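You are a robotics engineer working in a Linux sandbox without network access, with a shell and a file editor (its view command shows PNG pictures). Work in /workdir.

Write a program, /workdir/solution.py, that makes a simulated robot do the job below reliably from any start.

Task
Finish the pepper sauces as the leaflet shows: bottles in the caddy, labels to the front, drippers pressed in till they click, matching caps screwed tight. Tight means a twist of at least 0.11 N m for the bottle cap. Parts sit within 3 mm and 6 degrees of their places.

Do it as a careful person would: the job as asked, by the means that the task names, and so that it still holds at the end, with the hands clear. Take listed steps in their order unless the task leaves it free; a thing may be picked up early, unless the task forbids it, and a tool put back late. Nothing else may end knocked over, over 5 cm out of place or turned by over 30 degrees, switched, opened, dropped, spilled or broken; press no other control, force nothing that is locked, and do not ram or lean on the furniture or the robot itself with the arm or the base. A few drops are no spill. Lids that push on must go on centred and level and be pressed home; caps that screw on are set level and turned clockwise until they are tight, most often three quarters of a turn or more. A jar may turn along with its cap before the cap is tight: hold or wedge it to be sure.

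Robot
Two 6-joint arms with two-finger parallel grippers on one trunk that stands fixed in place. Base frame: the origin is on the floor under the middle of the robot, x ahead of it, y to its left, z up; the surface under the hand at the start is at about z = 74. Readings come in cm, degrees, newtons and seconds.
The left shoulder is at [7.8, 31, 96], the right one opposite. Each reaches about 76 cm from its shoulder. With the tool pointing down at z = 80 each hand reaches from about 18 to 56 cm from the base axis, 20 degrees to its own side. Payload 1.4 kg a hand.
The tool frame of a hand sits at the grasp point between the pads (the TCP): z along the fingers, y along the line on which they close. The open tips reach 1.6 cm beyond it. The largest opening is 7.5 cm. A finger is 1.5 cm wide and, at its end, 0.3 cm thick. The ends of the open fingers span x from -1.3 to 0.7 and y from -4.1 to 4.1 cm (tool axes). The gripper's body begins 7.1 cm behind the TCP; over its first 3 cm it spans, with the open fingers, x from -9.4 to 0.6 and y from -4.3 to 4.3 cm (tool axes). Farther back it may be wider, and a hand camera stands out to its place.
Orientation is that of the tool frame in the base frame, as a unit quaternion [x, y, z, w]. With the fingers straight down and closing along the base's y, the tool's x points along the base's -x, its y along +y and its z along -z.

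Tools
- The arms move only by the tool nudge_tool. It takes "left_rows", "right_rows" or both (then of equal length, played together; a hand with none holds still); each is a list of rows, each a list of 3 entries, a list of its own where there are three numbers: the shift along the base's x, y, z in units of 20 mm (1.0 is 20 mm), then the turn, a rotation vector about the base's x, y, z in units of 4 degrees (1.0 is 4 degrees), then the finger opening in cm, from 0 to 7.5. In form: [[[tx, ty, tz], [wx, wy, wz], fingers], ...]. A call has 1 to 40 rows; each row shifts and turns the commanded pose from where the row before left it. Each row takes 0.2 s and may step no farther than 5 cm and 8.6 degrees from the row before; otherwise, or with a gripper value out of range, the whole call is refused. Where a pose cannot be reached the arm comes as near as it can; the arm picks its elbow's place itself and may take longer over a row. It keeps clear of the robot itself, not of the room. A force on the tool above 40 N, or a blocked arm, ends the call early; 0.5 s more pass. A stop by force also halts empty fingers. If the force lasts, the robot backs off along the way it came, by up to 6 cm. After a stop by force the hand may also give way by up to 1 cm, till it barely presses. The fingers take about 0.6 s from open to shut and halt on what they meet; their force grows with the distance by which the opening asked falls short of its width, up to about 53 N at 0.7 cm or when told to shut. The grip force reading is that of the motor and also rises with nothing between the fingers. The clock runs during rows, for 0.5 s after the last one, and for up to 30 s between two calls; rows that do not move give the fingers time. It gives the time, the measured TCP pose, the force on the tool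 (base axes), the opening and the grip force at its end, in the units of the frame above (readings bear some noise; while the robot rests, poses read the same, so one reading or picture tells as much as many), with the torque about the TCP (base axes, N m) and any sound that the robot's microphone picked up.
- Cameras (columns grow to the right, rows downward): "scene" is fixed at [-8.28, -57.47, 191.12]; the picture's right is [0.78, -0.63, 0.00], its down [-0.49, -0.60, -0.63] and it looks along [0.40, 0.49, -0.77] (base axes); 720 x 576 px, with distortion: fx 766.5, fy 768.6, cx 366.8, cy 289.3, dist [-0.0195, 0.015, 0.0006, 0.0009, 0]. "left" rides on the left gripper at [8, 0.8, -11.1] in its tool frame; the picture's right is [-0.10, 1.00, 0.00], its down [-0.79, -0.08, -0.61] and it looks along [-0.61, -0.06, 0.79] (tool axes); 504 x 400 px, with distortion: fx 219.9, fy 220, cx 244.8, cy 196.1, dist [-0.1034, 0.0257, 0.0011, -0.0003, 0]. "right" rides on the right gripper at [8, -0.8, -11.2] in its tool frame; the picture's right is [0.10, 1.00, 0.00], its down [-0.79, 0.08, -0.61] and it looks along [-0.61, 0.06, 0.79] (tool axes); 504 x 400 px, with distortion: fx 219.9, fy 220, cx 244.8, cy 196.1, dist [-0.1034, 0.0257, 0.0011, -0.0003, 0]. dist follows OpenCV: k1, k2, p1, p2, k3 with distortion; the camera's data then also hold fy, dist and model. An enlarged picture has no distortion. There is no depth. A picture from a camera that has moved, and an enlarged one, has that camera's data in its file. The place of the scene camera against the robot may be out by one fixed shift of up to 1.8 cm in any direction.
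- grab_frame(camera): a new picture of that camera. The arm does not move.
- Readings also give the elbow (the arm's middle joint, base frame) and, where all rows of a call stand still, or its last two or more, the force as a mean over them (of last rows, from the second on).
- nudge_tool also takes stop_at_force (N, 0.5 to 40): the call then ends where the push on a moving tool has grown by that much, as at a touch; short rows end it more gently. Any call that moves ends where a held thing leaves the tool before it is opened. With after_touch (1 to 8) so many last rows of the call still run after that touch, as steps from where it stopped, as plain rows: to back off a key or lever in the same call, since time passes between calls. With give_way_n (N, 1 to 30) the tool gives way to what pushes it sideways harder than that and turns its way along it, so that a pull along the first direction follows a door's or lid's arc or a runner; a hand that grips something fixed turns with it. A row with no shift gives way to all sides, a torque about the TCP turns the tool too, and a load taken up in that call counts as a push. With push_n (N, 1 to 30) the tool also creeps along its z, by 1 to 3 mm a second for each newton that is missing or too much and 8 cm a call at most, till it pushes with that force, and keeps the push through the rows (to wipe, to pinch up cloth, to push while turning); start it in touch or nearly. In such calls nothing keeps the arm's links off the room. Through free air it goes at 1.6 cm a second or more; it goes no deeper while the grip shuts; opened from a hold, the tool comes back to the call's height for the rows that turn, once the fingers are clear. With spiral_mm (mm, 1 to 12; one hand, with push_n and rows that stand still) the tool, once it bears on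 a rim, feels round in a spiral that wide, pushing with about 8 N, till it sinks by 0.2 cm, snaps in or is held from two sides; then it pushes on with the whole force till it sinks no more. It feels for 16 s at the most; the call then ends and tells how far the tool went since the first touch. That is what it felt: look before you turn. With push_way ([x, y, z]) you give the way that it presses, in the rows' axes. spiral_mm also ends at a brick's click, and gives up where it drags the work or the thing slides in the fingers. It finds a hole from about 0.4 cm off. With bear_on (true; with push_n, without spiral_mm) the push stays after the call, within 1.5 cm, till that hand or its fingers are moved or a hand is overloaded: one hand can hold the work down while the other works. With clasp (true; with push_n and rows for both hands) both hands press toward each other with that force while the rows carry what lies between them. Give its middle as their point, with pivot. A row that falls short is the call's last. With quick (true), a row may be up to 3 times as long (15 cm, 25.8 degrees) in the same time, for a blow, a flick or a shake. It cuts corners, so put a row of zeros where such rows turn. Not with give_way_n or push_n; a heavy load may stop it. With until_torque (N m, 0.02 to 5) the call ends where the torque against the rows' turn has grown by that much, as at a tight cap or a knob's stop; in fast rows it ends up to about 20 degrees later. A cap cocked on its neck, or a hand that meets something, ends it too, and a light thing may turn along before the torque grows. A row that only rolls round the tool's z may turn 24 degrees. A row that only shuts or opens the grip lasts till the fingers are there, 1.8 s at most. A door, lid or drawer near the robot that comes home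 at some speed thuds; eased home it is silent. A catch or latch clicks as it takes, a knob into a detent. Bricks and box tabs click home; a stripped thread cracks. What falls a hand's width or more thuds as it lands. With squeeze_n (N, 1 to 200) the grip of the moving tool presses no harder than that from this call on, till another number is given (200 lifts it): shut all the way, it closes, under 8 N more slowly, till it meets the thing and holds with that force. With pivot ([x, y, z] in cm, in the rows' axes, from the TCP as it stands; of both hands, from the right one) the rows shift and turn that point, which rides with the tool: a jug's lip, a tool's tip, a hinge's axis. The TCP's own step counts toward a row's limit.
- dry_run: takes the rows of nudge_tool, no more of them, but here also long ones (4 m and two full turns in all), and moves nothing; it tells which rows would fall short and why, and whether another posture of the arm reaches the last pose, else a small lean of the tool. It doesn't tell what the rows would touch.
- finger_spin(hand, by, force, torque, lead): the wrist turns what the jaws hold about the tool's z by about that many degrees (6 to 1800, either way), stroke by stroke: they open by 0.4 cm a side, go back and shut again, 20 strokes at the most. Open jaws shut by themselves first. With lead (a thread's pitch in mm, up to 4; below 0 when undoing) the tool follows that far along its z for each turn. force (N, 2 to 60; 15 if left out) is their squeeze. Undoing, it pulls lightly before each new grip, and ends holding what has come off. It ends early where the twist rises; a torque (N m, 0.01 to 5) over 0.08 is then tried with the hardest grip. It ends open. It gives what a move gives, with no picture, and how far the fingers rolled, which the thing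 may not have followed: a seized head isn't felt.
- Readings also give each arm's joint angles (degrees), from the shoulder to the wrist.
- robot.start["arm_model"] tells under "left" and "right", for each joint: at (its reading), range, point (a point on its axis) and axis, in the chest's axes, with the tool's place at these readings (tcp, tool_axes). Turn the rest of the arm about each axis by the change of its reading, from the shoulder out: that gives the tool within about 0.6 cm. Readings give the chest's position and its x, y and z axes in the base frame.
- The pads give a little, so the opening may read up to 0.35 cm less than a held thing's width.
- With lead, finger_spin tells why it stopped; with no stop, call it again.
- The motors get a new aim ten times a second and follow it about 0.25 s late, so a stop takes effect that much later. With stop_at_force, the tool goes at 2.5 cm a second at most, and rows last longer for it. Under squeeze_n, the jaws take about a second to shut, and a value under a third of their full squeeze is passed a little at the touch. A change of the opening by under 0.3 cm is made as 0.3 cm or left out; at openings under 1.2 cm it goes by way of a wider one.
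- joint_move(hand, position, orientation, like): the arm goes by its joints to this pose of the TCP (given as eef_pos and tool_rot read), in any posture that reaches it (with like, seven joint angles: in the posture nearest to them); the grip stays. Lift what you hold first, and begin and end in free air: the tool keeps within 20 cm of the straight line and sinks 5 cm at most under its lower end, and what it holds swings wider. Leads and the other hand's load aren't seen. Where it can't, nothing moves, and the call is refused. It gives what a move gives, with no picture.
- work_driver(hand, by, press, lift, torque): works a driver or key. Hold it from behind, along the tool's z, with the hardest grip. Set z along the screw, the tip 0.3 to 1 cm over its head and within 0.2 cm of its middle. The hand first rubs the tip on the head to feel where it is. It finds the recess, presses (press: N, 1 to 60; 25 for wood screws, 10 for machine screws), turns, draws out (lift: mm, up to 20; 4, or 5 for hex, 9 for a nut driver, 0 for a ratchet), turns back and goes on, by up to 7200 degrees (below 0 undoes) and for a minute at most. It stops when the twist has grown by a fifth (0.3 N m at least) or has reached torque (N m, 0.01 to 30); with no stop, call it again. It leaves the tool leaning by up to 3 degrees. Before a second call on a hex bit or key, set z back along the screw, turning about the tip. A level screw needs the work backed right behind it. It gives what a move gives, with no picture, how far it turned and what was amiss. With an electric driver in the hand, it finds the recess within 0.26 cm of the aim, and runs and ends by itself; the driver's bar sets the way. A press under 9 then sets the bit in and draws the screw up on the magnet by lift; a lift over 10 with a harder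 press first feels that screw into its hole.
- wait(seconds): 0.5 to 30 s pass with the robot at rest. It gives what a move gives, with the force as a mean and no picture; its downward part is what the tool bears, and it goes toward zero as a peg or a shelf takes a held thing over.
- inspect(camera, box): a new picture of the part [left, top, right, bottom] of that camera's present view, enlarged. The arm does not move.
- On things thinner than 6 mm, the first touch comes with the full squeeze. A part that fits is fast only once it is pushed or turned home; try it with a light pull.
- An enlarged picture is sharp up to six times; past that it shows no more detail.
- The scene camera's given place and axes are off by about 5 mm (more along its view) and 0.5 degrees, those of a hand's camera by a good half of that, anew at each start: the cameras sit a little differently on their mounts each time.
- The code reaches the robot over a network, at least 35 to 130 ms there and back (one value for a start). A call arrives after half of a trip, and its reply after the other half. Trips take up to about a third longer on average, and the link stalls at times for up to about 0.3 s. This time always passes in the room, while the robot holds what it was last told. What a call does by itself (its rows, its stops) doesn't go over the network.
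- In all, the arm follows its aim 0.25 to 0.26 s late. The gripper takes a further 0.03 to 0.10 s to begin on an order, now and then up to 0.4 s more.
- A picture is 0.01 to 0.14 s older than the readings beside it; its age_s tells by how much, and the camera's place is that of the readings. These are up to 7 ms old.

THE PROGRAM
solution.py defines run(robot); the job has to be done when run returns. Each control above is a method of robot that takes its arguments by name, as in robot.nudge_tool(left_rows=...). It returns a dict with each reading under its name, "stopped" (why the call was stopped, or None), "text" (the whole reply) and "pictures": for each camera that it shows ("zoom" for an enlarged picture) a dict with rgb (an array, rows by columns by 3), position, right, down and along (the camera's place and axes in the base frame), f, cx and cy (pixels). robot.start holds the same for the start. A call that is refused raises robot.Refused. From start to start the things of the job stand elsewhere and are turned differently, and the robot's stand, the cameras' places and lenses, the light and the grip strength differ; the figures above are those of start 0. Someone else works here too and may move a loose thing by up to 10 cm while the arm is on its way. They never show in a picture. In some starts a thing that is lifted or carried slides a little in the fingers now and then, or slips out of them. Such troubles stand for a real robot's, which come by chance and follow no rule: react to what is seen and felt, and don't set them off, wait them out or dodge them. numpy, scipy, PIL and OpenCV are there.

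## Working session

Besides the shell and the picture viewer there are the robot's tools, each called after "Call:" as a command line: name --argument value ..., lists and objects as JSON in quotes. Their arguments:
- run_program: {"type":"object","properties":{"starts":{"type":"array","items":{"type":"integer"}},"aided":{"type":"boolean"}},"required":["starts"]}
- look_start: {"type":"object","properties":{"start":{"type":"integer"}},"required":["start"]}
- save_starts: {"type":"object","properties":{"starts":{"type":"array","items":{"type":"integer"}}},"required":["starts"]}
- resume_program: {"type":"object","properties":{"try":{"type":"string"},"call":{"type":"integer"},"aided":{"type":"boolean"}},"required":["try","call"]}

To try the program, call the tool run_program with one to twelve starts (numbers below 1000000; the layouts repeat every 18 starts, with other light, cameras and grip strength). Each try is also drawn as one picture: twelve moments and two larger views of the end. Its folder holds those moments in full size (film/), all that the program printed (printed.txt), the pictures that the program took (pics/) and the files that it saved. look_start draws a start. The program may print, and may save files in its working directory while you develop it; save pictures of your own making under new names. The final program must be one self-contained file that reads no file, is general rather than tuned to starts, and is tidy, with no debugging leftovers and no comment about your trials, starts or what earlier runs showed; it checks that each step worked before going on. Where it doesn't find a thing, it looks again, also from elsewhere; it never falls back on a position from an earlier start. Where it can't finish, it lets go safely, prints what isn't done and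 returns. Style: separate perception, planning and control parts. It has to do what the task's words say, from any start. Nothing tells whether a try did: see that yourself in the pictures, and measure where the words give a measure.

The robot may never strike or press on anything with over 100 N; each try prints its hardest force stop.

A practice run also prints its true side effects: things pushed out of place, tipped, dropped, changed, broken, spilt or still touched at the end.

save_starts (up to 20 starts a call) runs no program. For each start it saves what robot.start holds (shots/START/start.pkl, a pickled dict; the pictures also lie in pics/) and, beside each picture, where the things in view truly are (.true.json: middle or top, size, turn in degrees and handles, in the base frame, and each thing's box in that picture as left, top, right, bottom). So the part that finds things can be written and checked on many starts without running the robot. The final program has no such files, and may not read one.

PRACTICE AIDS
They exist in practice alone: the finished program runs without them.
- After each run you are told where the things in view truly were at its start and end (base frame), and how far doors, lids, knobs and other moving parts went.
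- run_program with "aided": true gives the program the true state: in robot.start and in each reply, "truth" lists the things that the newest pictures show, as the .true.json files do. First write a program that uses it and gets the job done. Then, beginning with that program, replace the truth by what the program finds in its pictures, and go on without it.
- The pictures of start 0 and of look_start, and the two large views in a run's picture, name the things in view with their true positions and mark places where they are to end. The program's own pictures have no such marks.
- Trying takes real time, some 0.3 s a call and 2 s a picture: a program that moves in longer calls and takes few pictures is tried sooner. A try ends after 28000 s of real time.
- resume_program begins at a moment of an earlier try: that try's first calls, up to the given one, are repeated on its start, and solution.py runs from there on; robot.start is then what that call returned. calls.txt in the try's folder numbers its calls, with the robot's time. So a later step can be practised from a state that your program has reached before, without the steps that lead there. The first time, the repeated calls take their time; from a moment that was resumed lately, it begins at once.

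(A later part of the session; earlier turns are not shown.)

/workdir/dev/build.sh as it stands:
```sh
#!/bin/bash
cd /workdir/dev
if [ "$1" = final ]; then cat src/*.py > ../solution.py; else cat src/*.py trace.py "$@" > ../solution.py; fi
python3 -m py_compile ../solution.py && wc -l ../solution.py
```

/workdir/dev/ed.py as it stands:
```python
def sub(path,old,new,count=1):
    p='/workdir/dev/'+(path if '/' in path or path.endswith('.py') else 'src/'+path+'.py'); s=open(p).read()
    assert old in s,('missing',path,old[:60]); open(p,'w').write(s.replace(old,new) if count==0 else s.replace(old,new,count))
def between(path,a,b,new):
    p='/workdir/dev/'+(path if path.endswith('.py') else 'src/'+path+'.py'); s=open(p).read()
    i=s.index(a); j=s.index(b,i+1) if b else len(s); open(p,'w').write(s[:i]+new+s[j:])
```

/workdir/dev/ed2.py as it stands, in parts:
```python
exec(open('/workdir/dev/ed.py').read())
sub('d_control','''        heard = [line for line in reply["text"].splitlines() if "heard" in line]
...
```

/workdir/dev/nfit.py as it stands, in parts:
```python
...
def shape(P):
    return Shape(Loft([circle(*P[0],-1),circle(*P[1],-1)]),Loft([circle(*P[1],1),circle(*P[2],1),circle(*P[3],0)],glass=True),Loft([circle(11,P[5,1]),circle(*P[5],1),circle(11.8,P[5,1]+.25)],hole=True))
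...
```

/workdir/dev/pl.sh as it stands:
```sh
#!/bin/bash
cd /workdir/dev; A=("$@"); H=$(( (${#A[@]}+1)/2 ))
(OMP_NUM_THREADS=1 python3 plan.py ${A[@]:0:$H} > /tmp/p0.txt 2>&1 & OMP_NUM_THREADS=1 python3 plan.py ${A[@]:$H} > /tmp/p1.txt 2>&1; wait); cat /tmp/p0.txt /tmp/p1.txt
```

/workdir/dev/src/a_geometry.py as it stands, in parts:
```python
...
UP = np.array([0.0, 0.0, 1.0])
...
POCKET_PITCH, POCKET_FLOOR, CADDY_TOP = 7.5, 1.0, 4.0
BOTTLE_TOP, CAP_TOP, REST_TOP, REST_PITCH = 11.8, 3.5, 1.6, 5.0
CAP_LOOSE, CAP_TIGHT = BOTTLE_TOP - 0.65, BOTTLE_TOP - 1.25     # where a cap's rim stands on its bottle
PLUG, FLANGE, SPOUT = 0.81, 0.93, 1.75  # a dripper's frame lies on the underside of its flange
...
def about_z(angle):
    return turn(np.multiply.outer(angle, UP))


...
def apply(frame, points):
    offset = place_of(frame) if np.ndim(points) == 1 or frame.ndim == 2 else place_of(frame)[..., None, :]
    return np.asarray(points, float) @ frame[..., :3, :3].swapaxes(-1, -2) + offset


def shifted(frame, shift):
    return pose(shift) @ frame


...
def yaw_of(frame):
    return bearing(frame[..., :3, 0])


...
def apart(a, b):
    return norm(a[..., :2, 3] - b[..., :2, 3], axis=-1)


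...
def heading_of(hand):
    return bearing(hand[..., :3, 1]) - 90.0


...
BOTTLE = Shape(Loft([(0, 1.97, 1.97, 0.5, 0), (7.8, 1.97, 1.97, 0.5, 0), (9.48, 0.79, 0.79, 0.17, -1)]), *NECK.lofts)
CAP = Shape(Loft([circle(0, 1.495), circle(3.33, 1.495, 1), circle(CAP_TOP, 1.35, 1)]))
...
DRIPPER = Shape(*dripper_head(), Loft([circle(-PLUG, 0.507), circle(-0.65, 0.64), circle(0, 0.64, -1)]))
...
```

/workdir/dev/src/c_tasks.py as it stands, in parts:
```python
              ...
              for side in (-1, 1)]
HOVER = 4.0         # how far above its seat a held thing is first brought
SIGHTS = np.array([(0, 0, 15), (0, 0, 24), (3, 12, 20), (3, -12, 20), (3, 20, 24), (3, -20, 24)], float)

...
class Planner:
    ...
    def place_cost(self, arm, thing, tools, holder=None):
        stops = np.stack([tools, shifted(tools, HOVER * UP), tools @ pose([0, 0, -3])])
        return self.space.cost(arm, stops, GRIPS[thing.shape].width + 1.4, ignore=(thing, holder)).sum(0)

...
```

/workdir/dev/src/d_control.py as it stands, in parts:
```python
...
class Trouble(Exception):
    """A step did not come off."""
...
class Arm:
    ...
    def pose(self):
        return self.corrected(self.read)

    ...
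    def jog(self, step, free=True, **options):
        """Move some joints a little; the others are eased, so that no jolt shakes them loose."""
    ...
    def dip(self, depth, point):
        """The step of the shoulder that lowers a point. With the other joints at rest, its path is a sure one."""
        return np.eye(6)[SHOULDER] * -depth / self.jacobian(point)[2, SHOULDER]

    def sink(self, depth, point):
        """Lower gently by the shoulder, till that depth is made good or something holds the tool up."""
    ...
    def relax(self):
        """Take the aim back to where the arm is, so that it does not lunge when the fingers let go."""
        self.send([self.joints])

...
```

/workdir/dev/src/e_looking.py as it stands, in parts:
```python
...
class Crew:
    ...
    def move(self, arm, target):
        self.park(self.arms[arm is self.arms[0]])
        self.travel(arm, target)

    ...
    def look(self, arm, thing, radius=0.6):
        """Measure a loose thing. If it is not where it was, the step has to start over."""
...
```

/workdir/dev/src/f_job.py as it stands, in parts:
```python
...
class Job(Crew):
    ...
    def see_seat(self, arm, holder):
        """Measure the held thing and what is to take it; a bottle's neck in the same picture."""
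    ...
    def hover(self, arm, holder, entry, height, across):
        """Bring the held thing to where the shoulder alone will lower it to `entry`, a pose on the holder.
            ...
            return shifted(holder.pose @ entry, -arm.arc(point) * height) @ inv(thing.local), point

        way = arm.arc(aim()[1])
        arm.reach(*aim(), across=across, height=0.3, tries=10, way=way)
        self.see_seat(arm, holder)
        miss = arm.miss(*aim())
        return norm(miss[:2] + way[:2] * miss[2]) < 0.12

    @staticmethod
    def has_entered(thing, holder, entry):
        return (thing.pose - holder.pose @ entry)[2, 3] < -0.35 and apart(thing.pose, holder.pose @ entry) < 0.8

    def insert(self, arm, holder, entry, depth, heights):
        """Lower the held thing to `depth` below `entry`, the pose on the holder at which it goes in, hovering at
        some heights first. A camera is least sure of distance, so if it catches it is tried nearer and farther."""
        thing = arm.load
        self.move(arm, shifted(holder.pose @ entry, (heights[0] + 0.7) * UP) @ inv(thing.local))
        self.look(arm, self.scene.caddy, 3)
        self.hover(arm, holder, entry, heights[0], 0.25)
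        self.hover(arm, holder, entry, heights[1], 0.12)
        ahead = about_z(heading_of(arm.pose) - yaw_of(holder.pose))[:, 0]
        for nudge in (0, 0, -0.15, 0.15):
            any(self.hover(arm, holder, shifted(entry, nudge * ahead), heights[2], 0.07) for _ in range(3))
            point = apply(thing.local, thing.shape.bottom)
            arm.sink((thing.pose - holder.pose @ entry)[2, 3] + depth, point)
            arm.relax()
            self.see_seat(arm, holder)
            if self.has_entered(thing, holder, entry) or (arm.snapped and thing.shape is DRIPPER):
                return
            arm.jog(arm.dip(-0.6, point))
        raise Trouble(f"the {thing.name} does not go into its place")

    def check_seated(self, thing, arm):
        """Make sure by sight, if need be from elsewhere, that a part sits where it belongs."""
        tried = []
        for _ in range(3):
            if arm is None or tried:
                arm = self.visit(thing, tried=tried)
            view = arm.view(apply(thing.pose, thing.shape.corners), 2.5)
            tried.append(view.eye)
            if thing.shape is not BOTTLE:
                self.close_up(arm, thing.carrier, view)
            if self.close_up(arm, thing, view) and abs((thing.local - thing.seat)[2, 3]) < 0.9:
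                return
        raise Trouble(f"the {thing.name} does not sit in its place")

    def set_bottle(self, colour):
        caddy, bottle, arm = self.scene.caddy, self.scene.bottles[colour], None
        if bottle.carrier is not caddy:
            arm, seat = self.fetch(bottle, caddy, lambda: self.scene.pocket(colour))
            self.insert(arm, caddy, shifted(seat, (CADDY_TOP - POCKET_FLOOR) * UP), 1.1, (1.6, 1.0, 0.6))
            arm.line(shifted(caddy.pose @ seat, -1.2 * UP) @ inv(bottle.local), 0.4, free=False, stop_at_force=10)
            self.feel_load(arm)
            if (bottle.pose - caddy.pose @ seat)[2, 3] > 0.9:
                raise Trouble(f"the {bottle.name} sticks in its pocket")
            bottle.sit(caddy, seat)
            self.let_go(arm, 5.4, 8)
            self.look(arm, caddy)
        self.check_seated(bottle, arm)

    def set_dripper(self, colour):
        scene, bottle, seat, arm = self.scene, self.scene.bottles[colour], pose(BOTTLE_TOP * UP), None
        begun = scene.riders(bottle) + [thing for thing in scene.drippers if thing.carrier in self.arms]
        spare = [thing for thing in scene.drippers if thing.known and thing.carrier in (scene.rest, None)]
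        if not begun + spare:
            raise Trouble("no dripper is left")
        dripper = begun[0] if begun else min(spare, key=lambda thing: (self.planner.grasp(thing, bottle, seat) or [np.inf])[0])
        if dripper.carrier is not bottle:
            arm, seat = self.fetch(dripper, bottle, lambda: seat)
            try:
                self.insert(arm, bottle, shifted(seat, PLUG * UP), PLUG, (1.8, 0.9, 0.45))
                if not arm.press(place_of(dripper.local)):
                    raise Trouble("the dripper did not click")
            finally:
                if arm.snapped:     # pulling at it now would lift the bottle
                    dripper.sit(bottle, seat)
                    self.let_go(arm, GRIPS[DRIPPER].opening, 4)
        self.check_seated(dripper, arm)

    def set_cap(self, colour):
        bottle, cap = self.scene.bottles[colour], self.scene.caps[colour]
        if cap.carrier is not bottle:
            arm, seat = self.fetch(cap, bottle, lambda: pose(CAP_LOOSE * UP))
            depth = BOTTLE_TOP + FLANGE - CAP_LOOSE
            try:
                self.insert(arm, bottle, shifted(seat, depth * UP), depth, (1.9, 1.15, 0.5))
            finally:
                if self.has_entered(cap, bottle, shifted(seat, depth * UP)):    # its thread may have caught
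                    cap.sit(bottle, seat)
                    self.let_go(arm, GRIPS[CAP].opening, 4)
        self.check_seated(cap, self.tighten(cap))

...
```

```bash
cd /workdir/dev; cat > /tmp/e.py <<'EOF'
exec(open('/workdir/dev/ed.py').read())
sub('c_tasks','''HOVER = 4.0         # how far above its seat a held thing is first brought
''','''
# How far above its seat a thing begins to go in, and how far above that it halts for a picture.
ENTRY = {BOTTLE: CADDY_TOP - POCKET_FLOOR, DRIPPER: PLUG, CAP: BOTTLE_TOP + FLANGE - CAP_LOOSE}
HOVERS = {BOTTLE: (2.3, 1.6, 1.0, 0.6), DRIPPER: (2.5, 1.8, 0.9, 0.45), CAP: (2.6, 1.9, 1.15, 0.5)}
''')
sub('c_tasks','''        stops = np.stack([tools, shifted(tools, HOVER * UP), tools @ pose([0, 0, -3])])
''','''        height = ENTRY[thing.shape] + HOVERS[thing.shape][0] + 0.3
        stops = np.stack([tools, shifted(tools, height * UP), tools @ pose([0, 0, -3])])
''')
between('f_job','    @staticmethod\n    def has_entered','    def check_seated','''    @staticmethod
    def has_entered(thing, holder, seat):
        return (thing.pose - holder.pose @ seat)[2, 3] < ENTRY[thing.shape] - 0.35 and apart(thing.pose, holder.pose @ seat) < 0.8

    def insert(self, arm, holder, seat, depth=np.inf):
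        """Lower the held thing toward its seat, by at most `depth` from where it begins to go in.
        A camera is least sure of distance, so if the thing catches it is tried nearer and farther."""
        thing = arm.load
        entry, heights = shifted(seat, ENTRY[thing.shape] * UP), HOVERS[thing.shape]
        self.move(arm, shifted(holder.pose @ entry, heights[0] * UP) @ inv(thing.local))
        self.look(arm, self.scene.caddy, 3)
        self.hover(arm, holder, entry, heights[1], 0.25)
        self.hover(arm, holder, entry, heights[2], 0.12)
        ahead = about_z(heading_of(arm.pose) - yaw_of(holder.pose))[:, 0]
        for nudge in (0, 0, -0.15, 0.15):
            any(self.hover(arm, holder, shifted(entry, nudge * ahead), heights[3], 0.07) for _ in range(3))
            point = apply(thing.local, thing.shape.bottom)
            arm.sink((thing.pose - holder.pose @ entry)[2, 3] + min(depth, ENTRY[thing.shape]), point)
            arm.relax()
            self.see_seat(arm, holder)
            if self.has_entered(thing, holder, seat) or (arm.snapped and thing.shape is DRIPPER):
                return
            arm.jog(arm.dip(-0.6, point))
        raise Trouble(f"the {thing.name} does not go into its place")

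''')
sub('f_job','self.insert(arm, caddy, shifted(seat, (CADDY_TOP - POCKET_FLOOR) * UP), 1.1, (1.6, 1.0, 0.6))','self.insert(arm, caddy, seat, 1.1)')
sub('f_job','self.insert(arm, bottle, shifted(seat, PLUG * UP), PLUG, (1.8, 0.9, 0.45))','self.insert(arm, bottle, seat)')
sub('f_job','''            depth = BOTTLE_TOP + FLANGE - CAP_LOOSE
''','')
sub('f_job','self.insert(arm, bottle, shifted(seat, depth * UP), depth, (1.9, 1.15, 0.5))','self.insert(arm, bottle, seat)')
sub('f_job','if self.has_entered(cap, bottle, shifted(seat, depth * UP)):','if self.has_entered(cap, bottle, seat):')
EOF
python3 /tmp/e.py; grep -n "def check_seated" src/f_job.py; sed -n 160,200p src/f_job.py; time ./pl.sh $(seq 0 17)
```

```text
225:    def check_seated(self, thing, arm):
            self.move(arm, caddy.pose @ tool @ STANDOFF)
            self.look(arm, caddy, 3)
            arm.reach(caddy.pose @ inv(motion[1]) @ tool, across=0.4, height=0.3)
            with self.escorting(arm, inv(tool)):
                arm.push(caddy.pose @ motion @ tool)
            arm.relax()
            arm.line(arm.pose @ STANDOFF, 1.5)
            self.look(arm, caddy, 3)
        if misfit(self.home, caddy.pose) > 0.9:
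            raise Trouble("the caddy is not back in its place")

    # ---- the three steps of the leaflet ----

    def see_seat(self, arm, holder):
        """Measure the held thing and what is to take it; a bottle's neck in the same picture."""
        thing = arm.load
        if holder is self.scene.caddy:
            self.feel_load(arm)
            self.look(arm, holder)
        else:
            view = arm.view(np.vstack([apply(holder.pose, NECK.corners), apply(thing.pose, thing.shape.corners)]), 0.5)
            self.feel_load(arm, view)
            if not self.close_up(arm, holder, view):
                raise Moved(self.scene.caddy)

    def hover(self, arm, holder, entry, height, across):
        """Bring the held thing to where the shoulder alone will lower it to `entry`, a pose on the holder.
        Tells whether a picture then bears that out."""
        thing = arm.load

        def aim():
            point = apply(thing.local, thing.shape.bottom)
            return shifted(holder.pose @ entry, -arm.arc(point) * height) @ inv(thing.local), point

        way = arm.arc(aim()[1])
        arm.reach(*aim(), across=across, height=0.3, tries=10, way=way)
        self.see_seat(arm, holder)
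        miss = arm.miss(*aim())
        return norm(miss[:2] + way[:2] * miss[2]) < 0.12

    @staticmethod
0 OK 14s s44.1|Lc t20 w-30 r55|SLIDE>43,3,-83 s5.0|Lrb t15 w50 r33|Lyb t25 w-5 r50|Lgb t25 w9 r56|Rd t18|Rd t0|Rd t12|Rgc t20 w-85 r46|l132t0|Ryc t20 w-26 r50|l132t10|Rrc t40 w-12 r63|r132t10|PUSHl15>0.50 []
1 OK 15s s19.4|Rc t20 w-18 r56|SLIDE>41,-6,-77 s0.7|Lyb t15 w41 r43|Lrb t35 w23 r48|Lgb t25 w-45 r55|Rd t0*3|Rrc t10 w29 r49|r132t0|Rgc t30 w-43 r58|l132t0|Ryc t40 w2 r62|r132t0|PUSHr15>0.07 []
2 OK 17s s6.1|Lc t20 w40 r44|SLIDE>44,0,-72 s3.4|Rrb t15 w54 r52|Lyb t15 w-17 r31|Lgb t15 w-6 r49|Ld t18|Rd t0|Rd t12|Rgc t20 w-84 r33|l132t0|Rrc t30 w-10 r51|r132t10|Ryc t40 w4 r54|r132t10 []
3 OK 17s s6.7|Lc t20 w44 r37|SLIDE>40,5,-66 s2.9|Lrb t15 w-64 r28|Lyb t7 w-72 r37|Lgb t15 w-102 r43|Ld t18|Rd t12|Rd t0|Rrc t10 w48 r43|r132t10|Rgc t30 w-2 r46|l132t0|Ryc t30 w-0 r49|l132t0 []
4 OK 19s s0.2|Lyb t15 w96 r17|Lrb t15 w-32 r37|Lgb t25 w-69 r37|Ld t12|Rd t0*2|Rrc t0 w-107 r31|r132t0|Rgc t10 w-95 r32|l132t0|Ryc t30 w-13 r38|l132t0 []
5 OK 18s s35.0|Rc t20 w-52 r51|SLIDE>41,-3,-67 s0.3|Lyb t15 w21 r46|Rrb t45 w-56 r60|Lgb t25 w-54 r52|Rd t0*3|Rgc t10 w-98 r38|l132t0|Rrc t10 w-76 r50|r132t0|Ryc t30 w-8 r57|r132t0|PUSHl15>0.08 []
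6 OK 19s s1.6|Lrb t15 w36 r24|Lyb t7 w-64 r32|Lgb t25 w-28 r45|Rd t18|Rd t0*2|Ryc t10 w81 r28|l132t0|Rrc t10 w-94 r33|r132t10|Rgc t30 w6 r35|l132t0 []
7 OK 15s s24.6|Lc t20 w-25 r53|SLIDE>41,1,62 s5.7|Lrb t15 w64 r36|Lgb t25 w13 r50|Lyb t15 w-13 r51|Rd t0|Ld t24|Rd t12|Rgc t10 w-97 r50|r132t0|Ryc t20 w-8 r54|l132t10|Rrc t30 w-11 r55|l132t0|PUSHl12>0.42 []
8 OK 18s s17.5|Rc t20 w-43 r51|SLIDE>43,-7,-71 s1.3|Rrb t15 w-25 r51|Lyb t15 w-15 r50|DOWN|Lyb t15 w87 r36|Lgb t15 w16 r52|Rd t0*3|Rgc t10 w-79 r45|r132t10|Ryc t10 w8 r51|r132t0|Rrc t30 w-1 r61|r132t0|PUSHl12>0.41 []
9 OK 15s s4.0|Rrb t15 w-59 r43|Lgb t15 w37 r39|Lyb t25 w-41 r49|Rd t0*3|Ryc t10 w6 r41|r132t10|Rgc t10 w-86 r42|r132t10|Rrc t30 w5 r48|r132t10 []
10 OK 17s s3.1|Lrb t15 w-4 r34|Lyb t15 w-7 r36|Lgb t15 w-45 r45|Rd t0|Rd t18|Rd t0|Ryc t10 w-68 r40|l132t0|Rgc t20 w-87 r41|l132t0|Rrc t30 w-8 r51|r132t0 []
11 OK 16s s21.3|Rc t20 w-63 r53|SLIDE>41,-9,-104 s1.3|Rrb t15 w-20 r47|Lyb t25 w-36 r38|Lgb t15 w-34 r45|Rd t0|Rd t6|Rd t0|Rrc t10 w-12 r39|r132t0|Rgc t10 w-11 r48|r132t10|Ryc t30 w-9 r54|r132t0|PUSHl11>0.22 []
12 OK 19s s12.0|Lc t20 w10 r53|SLIDE>42,-7,-77 s1.0|Rrb t15 w-15 r48|Lgb t15 w-72 r44|Lyb t15 w70 r44|Rd t0*3|Ryc t10 w-8 r36|r132t0|Rgc t10 w-4 r40|l132t10|Rrc t10 w96 r44|r132t0|PUSHl8>0.58 []
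13 OK 16s s4.3|Lc t20 w20 r41|SLIDE>39,-0,-95 s1.8|Lrb t15 w-60 r27|Lyb t7 w30 r39|Lgb t15 w-44 r40|Rd t0|Rd t18|Rd t0|Rgc t20 w-28 r38|l132t0|Rrc t10 w-97 r47|r132t0|Ryc t40 w19 r54|r132t0 []
14 OK 17s s14.8|Lc t20 w59 r43|SLIDE>40,3,-56 s1.4|Lrb t15 w-77 r33|Lyb t15 w-33 r35|Lgb t15 w-8 r53|Rd t12*2|Rd t0|Ryc t10 w-10 r53|l132t0|Rgc t20 w-68 r53|l132t0|Rrc t40 w-4 r64|r132t10|PUSHl11>0.17 []
15 OK 20s s4.1|Lgb t15 w-70 r28|Lrb t15 w-47 r36|Lyb t15 w-7 r39|Ld t0*3|Rgc t20 w-95 r34|l132t0|Lrc t20 w-31 r56|l132t10|Lyc t10 w-16 r49|l132t0 []
16 OK 20s s0.0|Lrb t15 w-56 r23|Lyb t15 w15 r38|DOWN|Lyb t15 w92 r29|Lgb t7 w-116 r41|Rd t0*3|Rrc t10 w-93 r32|r132t0|Rgc t30 w-1 r45|l132t0|Ryc t30 w-11 r46|r132t0 []
17 OK 17s s5.3|Lc t20 w67 r50|SLIDE>44,-5,-72 s1.4|Rrb t25 w32 r56|Lyb t15 w33 r33|DOWN|Lyb t15 w31 r31|Lgb t15 w-59 r51|Rd t0*2|Rd t12|Ryc t10 w-28 r44|r132t10|Rrc t10 w-106 r49|r132t0|Rgc t30 w-4 r52|l132t10 []
real	2m37.400s
user	5m6.180s
sys	0m2.233s
```

```bash
cd /workdir/dev; ./build.sh
```

```text
2161 ../solution.py
```

Call:
run_program --starts '[120,121,122,123,124,125,126,127,128,129,130,131]' --aided true

```text
start 120: the program ran to its end; ended at 2130 s after 1322 calls; force stops 0; side effects: none; picture: runs/033_start120/film.png
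truly, at the start (base frame, cm): sauce caddy middle [46.6, -5.2, 76.0], turned -117.0 degrees; pepper sauce bottle middle [47.9, 16.6, 79.9], turned -90.0 degrees; pepper sauce bottle middle [49.5, 23.1, 79.9], turned 61.0 degrees; pepper sauce bottle middle [32.8, 9.7, 79.9], turned 41.0 degrees; dripper middle [32.1, -16.7, 76.0], turned -127.0 degrees; bottle cap middle [43.0, -44.3, 75.7], turned -55.0 degrees; dripper middle [29.1, -20.7, 76.0], turned -127.0 degrees; bottle cap middle [42.0, -27.5, 75.7], turned -4.0 degrees; dripper middle [26.1, -24.8, 76.0], turned -127.0 degrees; bottle cap middle [49.4, -25.2, 75.7], turned -93.0 degrees; dripper rest middle [29.1, -20.7, 74.8], turned -127.0 degrees; measuring cup middle [30.0, -66.0, 93.6], turned -90.0 degrees; leaflet middle [71.6, -27.0, 87.3], turned 90.0 degrees
truly, at the end (base frame, cm): sauce caddy middle [50.0, -5.6, 76.0], turned -105.0 degrees; pepper sauce bottle middle [51.9, 1.7, 80.9], turned -107.0 degrees; pepper sauce bottle middle [50.0, -5.6, 80.9], turned -107.0 degrees; pepper sauce bottle middle [48.1, -12.9, 80.9], turned -106.0 degrees; bottle cap middle [51.9, 1.7, 87.3], turned -74.0 degrees; bottle cap middle [50.0, -5.6, 87.3], turned 29.0 degrees; bottle cap middle [48.1, -12.9, 87.3], turned -130.0 degrees; dripper rest middle [29.1, -20.7, 74.8], turned -126.0 degrees; measuring cup middle [30.0, -66.0, 93.6], turned -90.0 degrees; rice jar middle [41.5, -68.0, 99.2], turned -80.0 degrees
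Starting over: a pose is out of the left arm's reach
Starting over: the yellow bottle does not go into its place
Starting over: the caddy is not where it was
The pepper sauces are finished.
wall 2785 cpu 189 fits 334

start 121: the program ran to its end; ended at 2090 s after 1204 calls; force stops 0; side effects: none; picture: runs/033_start121/film.png
truly, at the start (base frame, cm): sauce caddy middle [39.3, 2.7, 76.0], turned -105.0 degrees; pepper sauce bottle middle [45.4, 22.7, 79.9], turned -55.0 degrees; pepper sauce bottle middle [45.4, 29.8, 79.9], turned 30.0 degrees; pepper sauce bottle middle [31.8, 22.5, 79.9], turned -76.0 degrees; dripper middle [34.8, -20.4, 76.0], turned -99.0 degrees; bottle cap middle [43.6, -32.8, 75.7], turned -32.0 degrees; dripper middle [34.1, -25.3, 76.0], turned -99.0 degrees; bottle cap middle [56.2, -9.0, 75.7], turned -93.0 degrees; dripper middle [33.3, -30.3, 76.0], turned -99.0 degrees; bottle cap middle [50.6, -16.8, 75.7], turned -156.0 degrees; dripper rest middle [34.1, -25.3, 74.8], turned -99.0 degrees; measuring cup middle [30.0, -56.0, 93.6], turned -90.0 degrees; rice jar middle [41.5, -58.0, 99.2], turned -80.0 degrees; lid middle [41.5, -58.0, 107.7], turned -80.0 degrees
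truly, at the end (base frame, cm): sauce caddy middle [39.4, 1.6, 76.0], turned -94.0 degrees; pepper sauce bottle middle [39.8, 9.1, 80.9], turned -96.0 degrees; pepper sauce bottle middle [39.4, 1.6, 80.9], turned -97.0 degrees; pepper sauce bottle middle [38.9, -5.9, 80.9], turned -96.0 degrees; dripper middle [39.4, 1.6, 87.3], turned 115.0 degrees; bottle cap middle [39.8, 9.1, 87.3], turned -9.0 degrees; dripper middle [39.8, 9.1, 87.3], turned 24.0 degrees; bottle cap middle [39.4, 1.6, 87.3], turned -88.0 degrees; dripper middle [38.9, -5.9, 87.3], turned -139.0 degrees; bottle cap middle [38.9, -5.9, 87.3], turned -107.0 degrees; measuring cup middle [30.0, -56.0, 93.6], turned -90.0 degrees; dripper rest middle [34.4, -25.7, 74.8], turned -97.0 degrees; rice jar middle [41.5, -58.0, 99.2], turned -80.0 degrees; lid middle [41.5, -58.0, 107.7], turned -80.0 degrees; rice cooker heat dial middle [52.3, -65.0, 96.2], turned to 210.0 degrees (shut 210.0, open 0.0); leaflet middle [65.9, 31.7, 87.3], turned -98.0 degrees
truly, parts that move: rice cooker heat dial turns from 210 (shut) to 0 (open) degrees: 210 at the start, 210 to 210 on the way, 210 at the end
Starting over: the caddy is not where it was
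The pepper sauces are finished.
wall 2434 cpu 115 fits 274

start 122: the program ran to its end; ended at 2603 s after 3213 calls; force stops 0; side effects: none; picture: runs/033_start122/film.png
truly, at the start (base frame, cm): sauce caddy middle [47.1, 9.3, 76.0], turned -56.0 degrees; pepper sauce bottle middle [59.4, 31.4, 79.9], turned -96.0 degrees; pepper sauce bottle middle [40.6, 37.1, 79.9], turned -21.0 degrees; pepper sauce bottle middle [39.4, 29.3, 79.9], turned -78.0 degrees; dripper middle [48.1, -12.5, 76.0], turned -96.0 degrees; bottle cap middle [58.9, -25.7, 75.7], turned -108.0 degrees; dripper middle [47.6, -17.5, 76.0], turned -96.0 degrees; bottle cap middle [54.3, -9.4, 75.7], turned -92.0 degrees; dripper middle [47.1, -22.4, 76.0], turned -96.0 degrees; bottle cap middle [66.2, -9.0, 75.7], turned 75.0 degrees; dripper rest middle [47.6, -17.5, 74.8], turned -96.0 degrees; measuring cup middle [40.0, -51.0, 93.6], turned -90.0 degrees; rice jar middle [51.5, -53.0, 99.2], turned -80.0 degrees
truly, at the end (base frame, cm): sauce caddy middle [44.9, 5.3, 76.0], turned -66.0 degrees; pepper sauce bottle middle [41.8, 12.2, 80.9], turned -66.0 degrees; pepper sauce bottle middle [44.8, 5.3, 80.9], turned -66.0 degrees; pepper sauce bottle middle [47.9, -1.6, 80.9], turned -67.0 degrees; dripper middle [48.2, -12.5, 76.0], turned -95.0 degrees; bottle cap middle [58.9, -25.7, 75.7], turned -108.0 degrees; dripper middle [47.7, -17.5, 76.0], turned -95.0 degrees; bottle cap middle [54.3, -9.4, 75.7], turned -92.0 degrees; dripper middle [52.4, -34.5, 75.0], turned 156.0 degrees; bottle cap middle [66.2, -9.0, 75.7], turned 75.0 degrees; measuring cup middle [40.0, -51.0, 93.6], turned -90.0 degrees; rice jar middle [51.5, -53.0, 99.2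], turned -80.0 degrees; lid middle [51.5, -53.0, 107.7], turned -80.0 degrees; dripper rest middle [47.7, -17.5, 74.8], turned -95.0 degrees
truly, parts that move: rice cooker heat dial turns from 210 (shut) to 0 (open) degrees: 210 at the start, 210 to 210 on the way, 210 at the end
Starting over: the right arm was stopped: stopped in row 9 (right hand): the held thing left the tool; the com
Starting over: not found: dripper
Not done: press a dripper into the green bottle; press a dripper into the yellow bottle; press a dripper into 
wall 2991 cpu 295 fits 1921

start 123: the program ran to its end; ended at 1461 s after 838 calls; force stops 0; side effects: none; picture: runs/033_start123/film.png
truly, at the start (base frame, cm): sauce caddy middle [36.1, 10.9, 76.0], turned -23.0 degrees; pepper sauce bottle middle [34.1, 26.6, 79.9], turned -77.0 degrees; pepper sauce bottle middle [39.3, 50.8, 79.9], turned -65.0 degrees; pepper sauce bottle middle [40.6, 39.2, 79.9], turned -122.0 degrees; dripper middle [32.3, -5.4, 76.0], turned -110.0 degrees; bottle cap middle [38.8, -21.7, 75.7], turned -96.0 degrees; dripper middle [30.6, -10.1, 76.0], turned -110.0 degrees; bottle cap middle [39.5, -5.8, 75.7], turned -93.0 degrees; dripper middle [28.9, -14.8, 76.0], turned -110.0 degrees; bottle cap middle [42.3, -12.5, 75.7], turned -126.0 degrees; dripper rest middle [30.6, -10.1, 74.8], turned -110.0 degrees; leaflet middle [62.2, 42.0, 87.3], turned -89.0 degrees; measuring cup middle [25.0, -46.0, 93.6], turned -90.0 degrees; leaflet middle [66.6, -7.0, 87.3], turned 90.0 degrees
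truly, at the end (base frame, cm): sauce caddy middle [35.5, 10.1, 76.0], turned -26.0 degrees; pepper sauce bottle middle [28.7, 13.4, 80.9], turned -29.0 degrees; pepper sauce bottle middle [35.5, 10.1, 80.9], turned -29.0 degrees; pepper sauce bottle middle [42.3, 6.9, 80.9], turned -28.0 degrees; dripper middle [42.3, 6.9, 87.3], turned 78.0 degrees; bottle cap middle [28.7, 13.4, 87.3], turned 3.0 degrees; dripper middle [35.5, 10.1, 87.3], turned 2.0 degrees; bottle cap middle [35.5, 10.1, 87.3], turned -85.0 degrees; bottle cap middle [42.3, 6.9, 87.3], turned -54.0 degrees; measuring cup middle [25.0, -46.0, 93.6], turned -90.0 degrees; rice jar middle [36.5, -48.0, 99.2], turned -80.0 degrees; lid middle [36.5, -48.0, 107.7], turned -80.0 degrees; rice cooker heat dial middle [47.3, -55.0, 96.2], turned to 210.0 degrees (shut 210.0, open 0.0); dripper rest middle [29.7, -7.3, 74.8], turned -115.0 degrees; leaflet middle [62.2, 42.0, 87.3], turned -89.0 degrees; rice cooker middle [60.3, -55.0, 100.5], turned -90.0 degrees
truly, parts that move: rice cooker heat dial turns from 210 (shut) to 0 (open) degrees: 210 at the start, 210 to 210 on the way, 210 at the end
Starting over: the red cap stands elsewhere than planned for
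The pepper sauces are finished.
wall 2003 cpu 94 fits 213

start 124: the program ran to its end; ended at 1522 s after 822 calls; force stops 0; side effects: none; picture: runs/033_start124/film.png
truly, at the start (base frame, cm): sauce caddy middle [32.9, -1.3, 76.0], turned -83.0 degrees; pepper sauce bottle middle [44.8, 16.2, 79.9], turned 134.0 degrees; pepper sauce bottle middle [43.4, 32.8, 79.9], turned -161.0 degrees; pepper sauce bottle middle [23.2, 14.4, 79.9], turned -98.0 degrees; dripper middle [26.9, -20.2, 76.0], turned -75.0 degrees; bottle cap middle [50.7, -29.3, 75.7], turned -90.0 degrees; dripper middle [28.2, -25.0, 76.0], turned -75.0 degrees; bottle cap middle [50.1, -16.6, 75.7], turned -84.0 degrees; dripper middle [29.5, -29.8, 76.0], turned -75.0 degrees; bottle cap middle [38.0, -32.9, 75.7], turned -113.0 degrees; dripper rest middle [28.2, -25.0, 74.8], turned -75.0 degrees; leaflet middle [66.6, -22.0, 87.3], turned 90.0 degrees
truly, at the end (base frame, cm): sauce caddy middle [32.9, -1.3, 76.0], turned -83.0 degrees; pepper sauce bottle middle [31.9, 6.2, 80.9], turned -86.0 degrees; pepper sauce bottle middle [32.9, -1.3, 80.9], turned -86.0 degrees; pepper sauce bottle middle [33.8, -8.7, 80.9], turned -86.0 degrees; dripper middle [32.9, -1.3, 87.3], turned -153.0 degrees; bottle cap middle [31.9, 6.2, 87.3], turned -31.0 degrees; dripper middle [31.9, 6.2, 87.3], turned -33.0 degrees; bottle cap middle [32.9, -1.3, 87.3], turned -64.0 degrees; dripper middle [33.8, -8.7, 87.3], turned -149.0 degrees; bottle cap middle [33.8, -8.7, 87.3], turned -69.0 degrees; dripper rest middle [29.3, -24.8, 74.8], turned -79.0 degrees; measuring cup middle [25.0, -61.0, 93.6], turned -90.0 degrees; rice jar middle [36.5, -63.0, 99.2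], turned -80.0 degrees; leaflet middle [65.6, 26.9, 87.3], turned -90.0 degrees
The pepper sauces are finished.
wall 2006 cpu 99 fits 213

start 125: the program ran to its end; ended at 1525 s after 853 calls; force stops 0; side effects: none; picture: runs/033_start125/film.png
truly, at the start (base frame, cm): sauce caddy middle [47.1, -5.1, 76.0], turned -62.0 degrees; pepper sauce bottle middle [54.5, 13.9, 79.9], turned -77.0 degrees; pepper sauce bottle middle [38.6, 35.8, 79.9], turned 133.0 degrees; pepper sauce bottle middle [31.8, 19.8, 79.9], turned -85.0 degrees; dripper middle [37.4, -24.4, 76.0], turned -112.0 degrees; bottle cap middle [58.2, -25.5, 75.7], turned -89.0 degrees; dripper middle [35.5, -29.0, 76.0], turned -112.0 degrees; bottle cap middle [49.3, -22.3, 75.7], turned 162.0 degrees; dripper middle [33.6, -33.6, 76.0], turned -112.0 degrees; bottle cap middle [54.5, -30.7, 75.7], turned -77.0 degrees; dripper rest middle [35.5, -29.0, 74.8], turned -112.0 degrees; measuring cup middle [35.0, -61.0, 93.6], turned -90.0 degrees; rice jar middle [46.5, -63.0, 99.2], turned -80.0 degrees; lid middle [46.5, -63.0, 107.7], turned -80.0 degrees
truly, at the end (base frame, cm): sauce caddy middle [44.6, -5.4, 76.0], turned -72.0 degrees; pepper sauce bottle middle [42.3, 1.7, 80.9], turned -75.0 degrees; pepper sauce bottle middle [44.7, -5.4, 80.9], turned -74.0 degrees; pepper sauce bottle middle [47.0, -12.5, 80.9], turned -75.0 degrees; dripper middle [42.3, 1.7, 87.3], turned -127.0 degrees; bottle cap middle [42.3, 1.7, 87.3], turned -44.0 degrees; dripper middle [47.0, -12.5, 87.3], turned -75.0 degrees; bottle cap middle [44.7, -5.4, 87.3], turned -119.0 degrees; dripper middle [44.7, -5.4, 87.3], turned 174.0 degrees; bottle cap middle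 [47.0, -12.5, 87.3], turned 29.0 degrees; dripper rest middle [35.4, -29.0, 74.8], turned -107.0 degrees; measuring cup middle [35.0, -61.0, 93.6], turned -90.0 degrees; lid middle [46.5, -63.0, 107.7], turned -80.0 degrees; rice jar middle [46.5, -63.0, 99.2], turned -80.0 degrees
The pepper sauces are finished.
wall 1915 cpu 81 fits 214

start 126: the program ran to its end; ended at 1603 s after 930 calls; force stops 0; side effects: none; picture: runs/033_start126/film.png
truly, at the start (base frame, cm): sauce caddy middle [53.3, 5.8, 76.0], turned -143.0 degrees; pepper sauce bottle middle [61.3, 22.7, 79.9], turned -89.0 degrees; pepper sauce bottle middle [56.2, 29.8, 79.9], turned -5.0 degrees; pepper sauce bottle middle [38.8, 23.2, 79.9], turned 38.0 degrees; dripper middle [43.1, -17.9, 76.0], turned -104.0 degrees; bottle cap middle [51.5, -32.0, 75.7], turned -103.0 degrees; dripper middle [41.9, -22.8, 76.0], turned -104.0 degrees; bottle cap middle [54.6, -17.1, 75.7], turned -71.0 degrees; dripper middle [40.6, -27.6, 76.0], turned -104.0 degrees; bottle cap middle [66.3, -12.5, 75.7], turned -101.0 degrees; dripper rest middle [41.9, -22.8, 74.8], turned -104.0 degrees; measuring cup middle [40.0, -56.0, 93.6], turned -90.0 degrees; rice jar middle [51.5, -58.0, 99.2], turned -80.0 degrees
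truly, at the end (base frame, cm): sauce caddy middle [54.2, 1.0, 76.0], turned -128.0 degrees; pepper sauce bottle middle [58.8, 7.0, 80.9], turned -129.0 degrees; pepper sauce bottle middle [54.1, 1.1, 80.9], turned -130.0 degrees; pepper sauce bottle middle [49.4, -4.8, 80.9], turned -128.0 degrees; bottle cap middle [58.8, 7.0, 87.3], turned -126.0 degrees; bottle cap middle [54.1, 1.1, 87.3], turned -87.0 degrees; bottle cap middle [49.4, -4.8, 87.3], turned -149.0 degrees; measuring cup middle [40.0, -56.0, 93.6], turned -90.0 degrees; dripper rest middle [41.6, -22.9, 74.8], turned -105.0 degrees; rice jar middle [51.5, -58.0, 99.2], turned -80.0 degrees; lid middle [51.5, -58.0, 107.7], turned -80.0 degrees
The pepper sauces are finished.
wall 2003 cpu 82 fits 217

start 127: the program crashed; ended at 423 s after 259 calls; force stops 0; side effects: ps red bottle on the floor; picture: runs/033_start127/film.png
truly, at the start (base frame, cm): sauce caddy middle [54.8, -4.7, 76.0], turned -77.0 degrees; pepper sauce bottle middle [58.6, 14.8, 79.9], turned -61.0 degrees; pepper sauce bottle middle [48.7, 25.9, 79.9], turned 36.0 degrees; pepper sauce bottle middle [50.2, 11.6, 79.9], turned 0.0 degrees; dripper middle [36.8, -25.4, 76.0], turned -98.0 degrees; bottle cap middle [63.5, -27.9, 75.7], turned -71.0 degrees; dripper middle [36.1, -30.4, 76.0], turned -98.0 degrees; bottle cap middle [67.4, -19.6, 75.7], turned -108.0 degrees; dripper middle [35.4, -35.3, 76.0], turned -98.0 degrees; bottle cap middle [55.0, -30.6, 75.7], turned 28.0 degrees; dripper rest middle [36.1, -30.4, 74.8], turned -98.0 degrees
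truly, at the end (base frame, cm): sauce caddy middle [37.8, 14.6, 76.0], turned -94.0 degrees; pepper sauce bottle middle [58.6, 14.8, 79.9], turned -61.0 degrees; pepper sauce bottle middle [37.8, 14.5, 80.9], turned -94.0 degrees; pepper sauce bottle middle [-22.3, 30.4, 2.0], turned 166.0 degrees; dripper middle [36.8, -25.4, 76.0], turned -98.0 degrees; bottle cap middle [63.5, -27.9, 75.7], turned -71.0 degrees; dripper middle [36.1, -30.4, 76.0], turned -98.0 degrees; bottle cap middle [67.4, -19.6, 75.7], turned -108.0 degrees; dripper middle [35.4, -35.3, 76.0], turned -98.0 degrees; bottle cap middle [55.0, -30.6, 75.7], turned 28.0 degrees; dripper rest middle [36.1, -30.4, 74.8], turned -98.0 degrees; measuring cup middle [40.0, -66.0, 93.6], turned -90.0 degrees
Starting over: the caddy has been moved
Starting over: the red bottle sticks in its pocket
wall 554 cpu 51 fits 88
Traceback (most recent call last):
  File "solution.py", line 2158, in run
    try: _run(robot)
         ~~~~^^^^^^^
  File "solution.py", line 2041, in run
    undone = Job(robot).do()
  File "solution.py", line 2031, in do
    undone = self.assemble()
  File "solution.py", line 2023, in assemble
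    if text.format(colour) in undone and self.attempt(self.search, functools.partial(step, colour)):
                                         ~~~~~~~~~~~~^^^^^^^^^^^^^^^^^^^^^^^^^^^^^^^^^^^^^^^^^^^^^^
  File "solution.py", line 2000, in attempt
    step()
    ~~~~^^
  File "solution.py", line 2104, in g
    r=f(self,*a,**k); s=show(self,r,*a,**k)
  File "solution.py", line 1883, in set_bottle
    arm, seat = self.fetch(bottle, caddy, lambda: self.scene.pocket(colour))
                ~~~~~~~~~~^^^^^^^^^^^^^^^^^^^^^^^^^^^^^^^^^^^^^^^^^^^^^^^^^^
  File "solution.py", line 1740, in fetch
    self.read_front(thing)
    ~~~~~~~~~~~~~~~^^^^^^^
  File "solution.py", line 2104, in g
    r=f(self,*a,**k); s=show(self,r,*a,**k)
  File "solution.py", line 1619, in read_front
    arm = self.visit(thing, True, tried)
  File "solution.py", line 2104, in g
    r=f(self,*a,**k); s=show(self,r,*a,**k)
  File "solution.py", line 1604, in visit
    views = [(*self.planner.vantage(arm, thing, faces, tried), arm) for arm in self.arms]
               ~~~~~~~~~~~~~~~~~~~~^^^^^^^^^^^^^^^^^^^^^^^^^^
  File "solution.py", line 993, in vantage
    middle = apply(thing.pose, thing.shape.middle)
  File "solution.py", line 64, in apply
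    offset = place_of(frame) if np.ndim(points) == 1 or frame.ndim == 2 else place_of(frame)[..., None, :]
             ~~~~~~~~^^^^^^^
  File "solution.py", line 56, in place_of
    return frame[..., :3, 3]
           ~~~~~^^^^^^^^^^^^
TypeError: 'NoneType' object is not subscriptable

start 128: the program ran to its end; ended at 1929 s after 1164 calls; force stops 0; side effects: none; picture: runs/033_start128/film.png
truly, at the start (base frame, cm): sauce caddy middle [44.1, 3.1, 76.0], turned -82.0 degrees; pepper sauce bottle middle [53.9, 20.7, 79.9], turned -107.0 degrees; pepper sauce bottle middle [34.4, 43.4, 79.9], turned 8.0 degrees; pepper sauce bottle middle [31.2, 15.7, 79.9], turned 115.0 degrees; dripper middle [36.0, -14.9, 76.0], turned -77.0 degrees; bottle cap middle [38.5, -35.2, 75.7], turned 87.0 degrees; dripper middle [37.2, -19.8, 76.0], turned -77.0 degrees; bottle cap middle [57.7, -13.0, 75.7], turned -68.0 degrees; dripper middle [38.3, -24.7, 76.0], turned -77.0 degrees; bottle cap middle [56.7, -24.6, 75.7], turned -64.0 degrees; dripper rest middle [37.2, -19.8, 74.8], turned -77.0 degrees; measuring cup middle [30.0, -56.0, 93.6], turned -90.0 degrees
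truly, at the end (base frame, cm): sauce caddy middle [43.5, 1.3, 76.0], turned -70.0 degrees; pepper sauce bottle middle [40.9, 8.4, 80.9], turned -73.0 degrees; pepper sauce bottle middle [43.5, 1.4, 80.9], turned -70.0 degrees; pepper sauce bottle middle [46.1, -5.7, 80.9], turned -73.0 degrees; dripper middle [40.9, 8.4, 87.3], turned 61.0 degrees; bottle cap middle [40.9, 8.4, 87.3], turned 140.0 degrees; dripper middle [43.5, 1.4, 87.3], turned -144.0 degrees; bottle cap middle [25.1, -7.2, 75.5], turned -42.0 degrees; dripper middle [46.1, -5.7, 87.3], turned -146.0 degrees; bottle cap middle [46.1, -5.7, 87.3], turned -27.0 degrees; measuring cup middle [30.0, -56.0, 93.6], turned -90.0 degrees; dripper rest middle [36.7, -19.7, 74.8], turned -78.0 degrees; rice jar middle [41.5, -58.0, 99.2], turned -80.0 degrees; lid middle [41.5, -58.0, 107.7], turned -80.0 degrees; rice cooker heat dial middle [52.3, -65.0, 96.2], turned to 210.0 degrees (shut 210.0, open 0.0)
truly, parts that move: rice cooker heat dial turns from 210 (shut) to 0 (open) degrees: 210 at the start, 210 to 210 on the way, 210 at the end
Starting over: a pose is out of the right arm's reach
Starting over: the dripper stands elsewhere than planned for
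Starting over: the caddy is not where it was
Starting over: not found: yellow cap
Not done: screw the yellow cap tight
wall 2377 cpu 146 fits 330

start 129: the simulator could not run this start; take another

start 130: the program ran to its end; ended at 1390 s after 811 calls; force stops 0; side effects: none; picture: runs/033_start130/film.png
truly, at the start (base frame, cm): sauce caddy middle [28.9, 3.1, 76.0], turned -96.0 degrees; pepper sauce bottle middle [41.9, 19.8, 79.9], turned -85.0 degrees; pepper sauce bottle middle [22.7, 25.7, 79.9], turned 82.0 degrees; pepper sauce bottle middle [38.6, 11.9, 79.9], turned -151.0 degrees; dripper middle [24.8, -19.7, 76.0], turned -90.0 degrees; bottle cap middle [38.2, -29.5, 75.7], turned 86.0 degrees; dripper middle [24.8, -24.7, 76.0], turned -90.0 degrees; bottle cap middle [42.5, -19.5, 75.7], turned -57.0 degrees; dripper middle [24.8, -29.7, 76.0], turned -90.0 degrees; bottle cap middle [35.2, -19.4, 75.7], turned -132.0 degrees; dripper rest middle [24.8, -24.7, 74.8], turned -90.0 degrees; leaflet middle [61.6, -17.0, 87.3], turned 90.0 degrees
truly, at the end (base frame, cm): sauce caddy middle [28.9, 3.1, 76.0], turned -96.0 degrees; pepper sauce bottle middle [29.7, 10.6, 80.9], turned -99.0 degrees; pepper sauce bottle middle [28.9, 3.1, 80.9], turned -99.0 degrees; pepper sauce bottle middle [28.1, -4.3, 80.9], turned -99.0 degrees; dripper middle [28.9, 3.1, 87.3], turned 155.0 degrees; bottle cap middle [29.7, 10.6, 87.3], turned 142.0 degrees; dripper middle [28.1, -4.3, 87.3], turned -128.0 degrees; bottle cap middle [28.9, 3.1, 87.3], turned 5.0 degrees; dripper middle [29.7, 10.6, 87.3], turned 51.0 degrees; bottle cap middle [28.1, -4.3, 87.3], turned -77.0 degrees; measuring cup middle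 [20.0, -56.0, 93.6], turned -90.0 degrees; dripper rest middle [25.9, -24.8, 74.8], turned -88.0 degrees; rice jar middle [31.5, -58.0, 99.2], turned -80.0 degrees; leaflet middle [60.2, 33.5, 87.3], turned -82.0 degrees; leaflet middle [61.6, -17.0, 87.3], turned 90.0 degrees; rice cooker middle [55.3, -65.0, 100.5], turned -90.0 degrees
truly, parts that move: rice cooker heat dial turns from 210 (shut) to 0 (open) degrees: 210 at the start, 210 to 210 on the way, 210 at the end
The pepper sauces are finished.
wall 1845 cpu 79 fits 205

start 131: the program ran to its end; ended at 1721 s after 968 calls; force stops 0; side effects: none; picture: runs/033_start131/film.png
truly, at the start (base frame, cm): sauce caddy middle [54.4, -4.7, 76.0], turned -117.0 degrees; pepper sauce bottle middle [56.8, 16.8, 79.9], turned -69.0 degrees; pepper sauce bottle middle [52.1, 27.3, 79.9], turned 18.0 degrees; pepper sauce bottle middle [48.9, 12.3, 79.9], turned 169.0 degrees; dripper middle [34.8, -14.9, 76.0], turned -94.0 degrees; bottle cap middle [44.4, -30.1, 75.7], turned -98.0 degrees; dripper middle [34.5, -19.9, 76.0], turned -94.0 degrees; bottle cap middle [62.0, -22.2, 75.7], turned -60.0 degrees; dripper middle [34.2, -24.9, 76.0], turned -94.0 degrees; bottle cap middle [56.2, -27.0, 75.7], turned 62.0 degrees; dripper rest middle [34.5, -19.9, 74.8], turned -94.0 degrees
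truly, at the end (base frame, cm): sauce caddy middle [55.3, -4.8, 76.0], turned -114.0 degrees; pepper sauce bottle middle [58.4, 2.1, 80.9], turned -114.0 degrees; pepper sauce bottle middle [55.3, -4.8, 80.9], turned -116.0 degrees; pepper sauce bottle middle [52.2, -11.7, 80.9], turned -115.0 degrees; bottle cap middle [58.4, 2.1, 87.3], turned -84.0 degrees; bottle cap middle [55.3, -4.8, 87.3], turned -81.0 degrees; bottle cap middle [52.2, -11.7, 87.3], turned 39.0 degrees; dripper rest middle [34.8, -19.5, 74.8], turned -92.0 degrees; measuring cup middle [40.0, -66.0, 93.6], turned -90.0 degrees
The pepper sauces are finished.
wall 2178 cpu 96 fits 225
```

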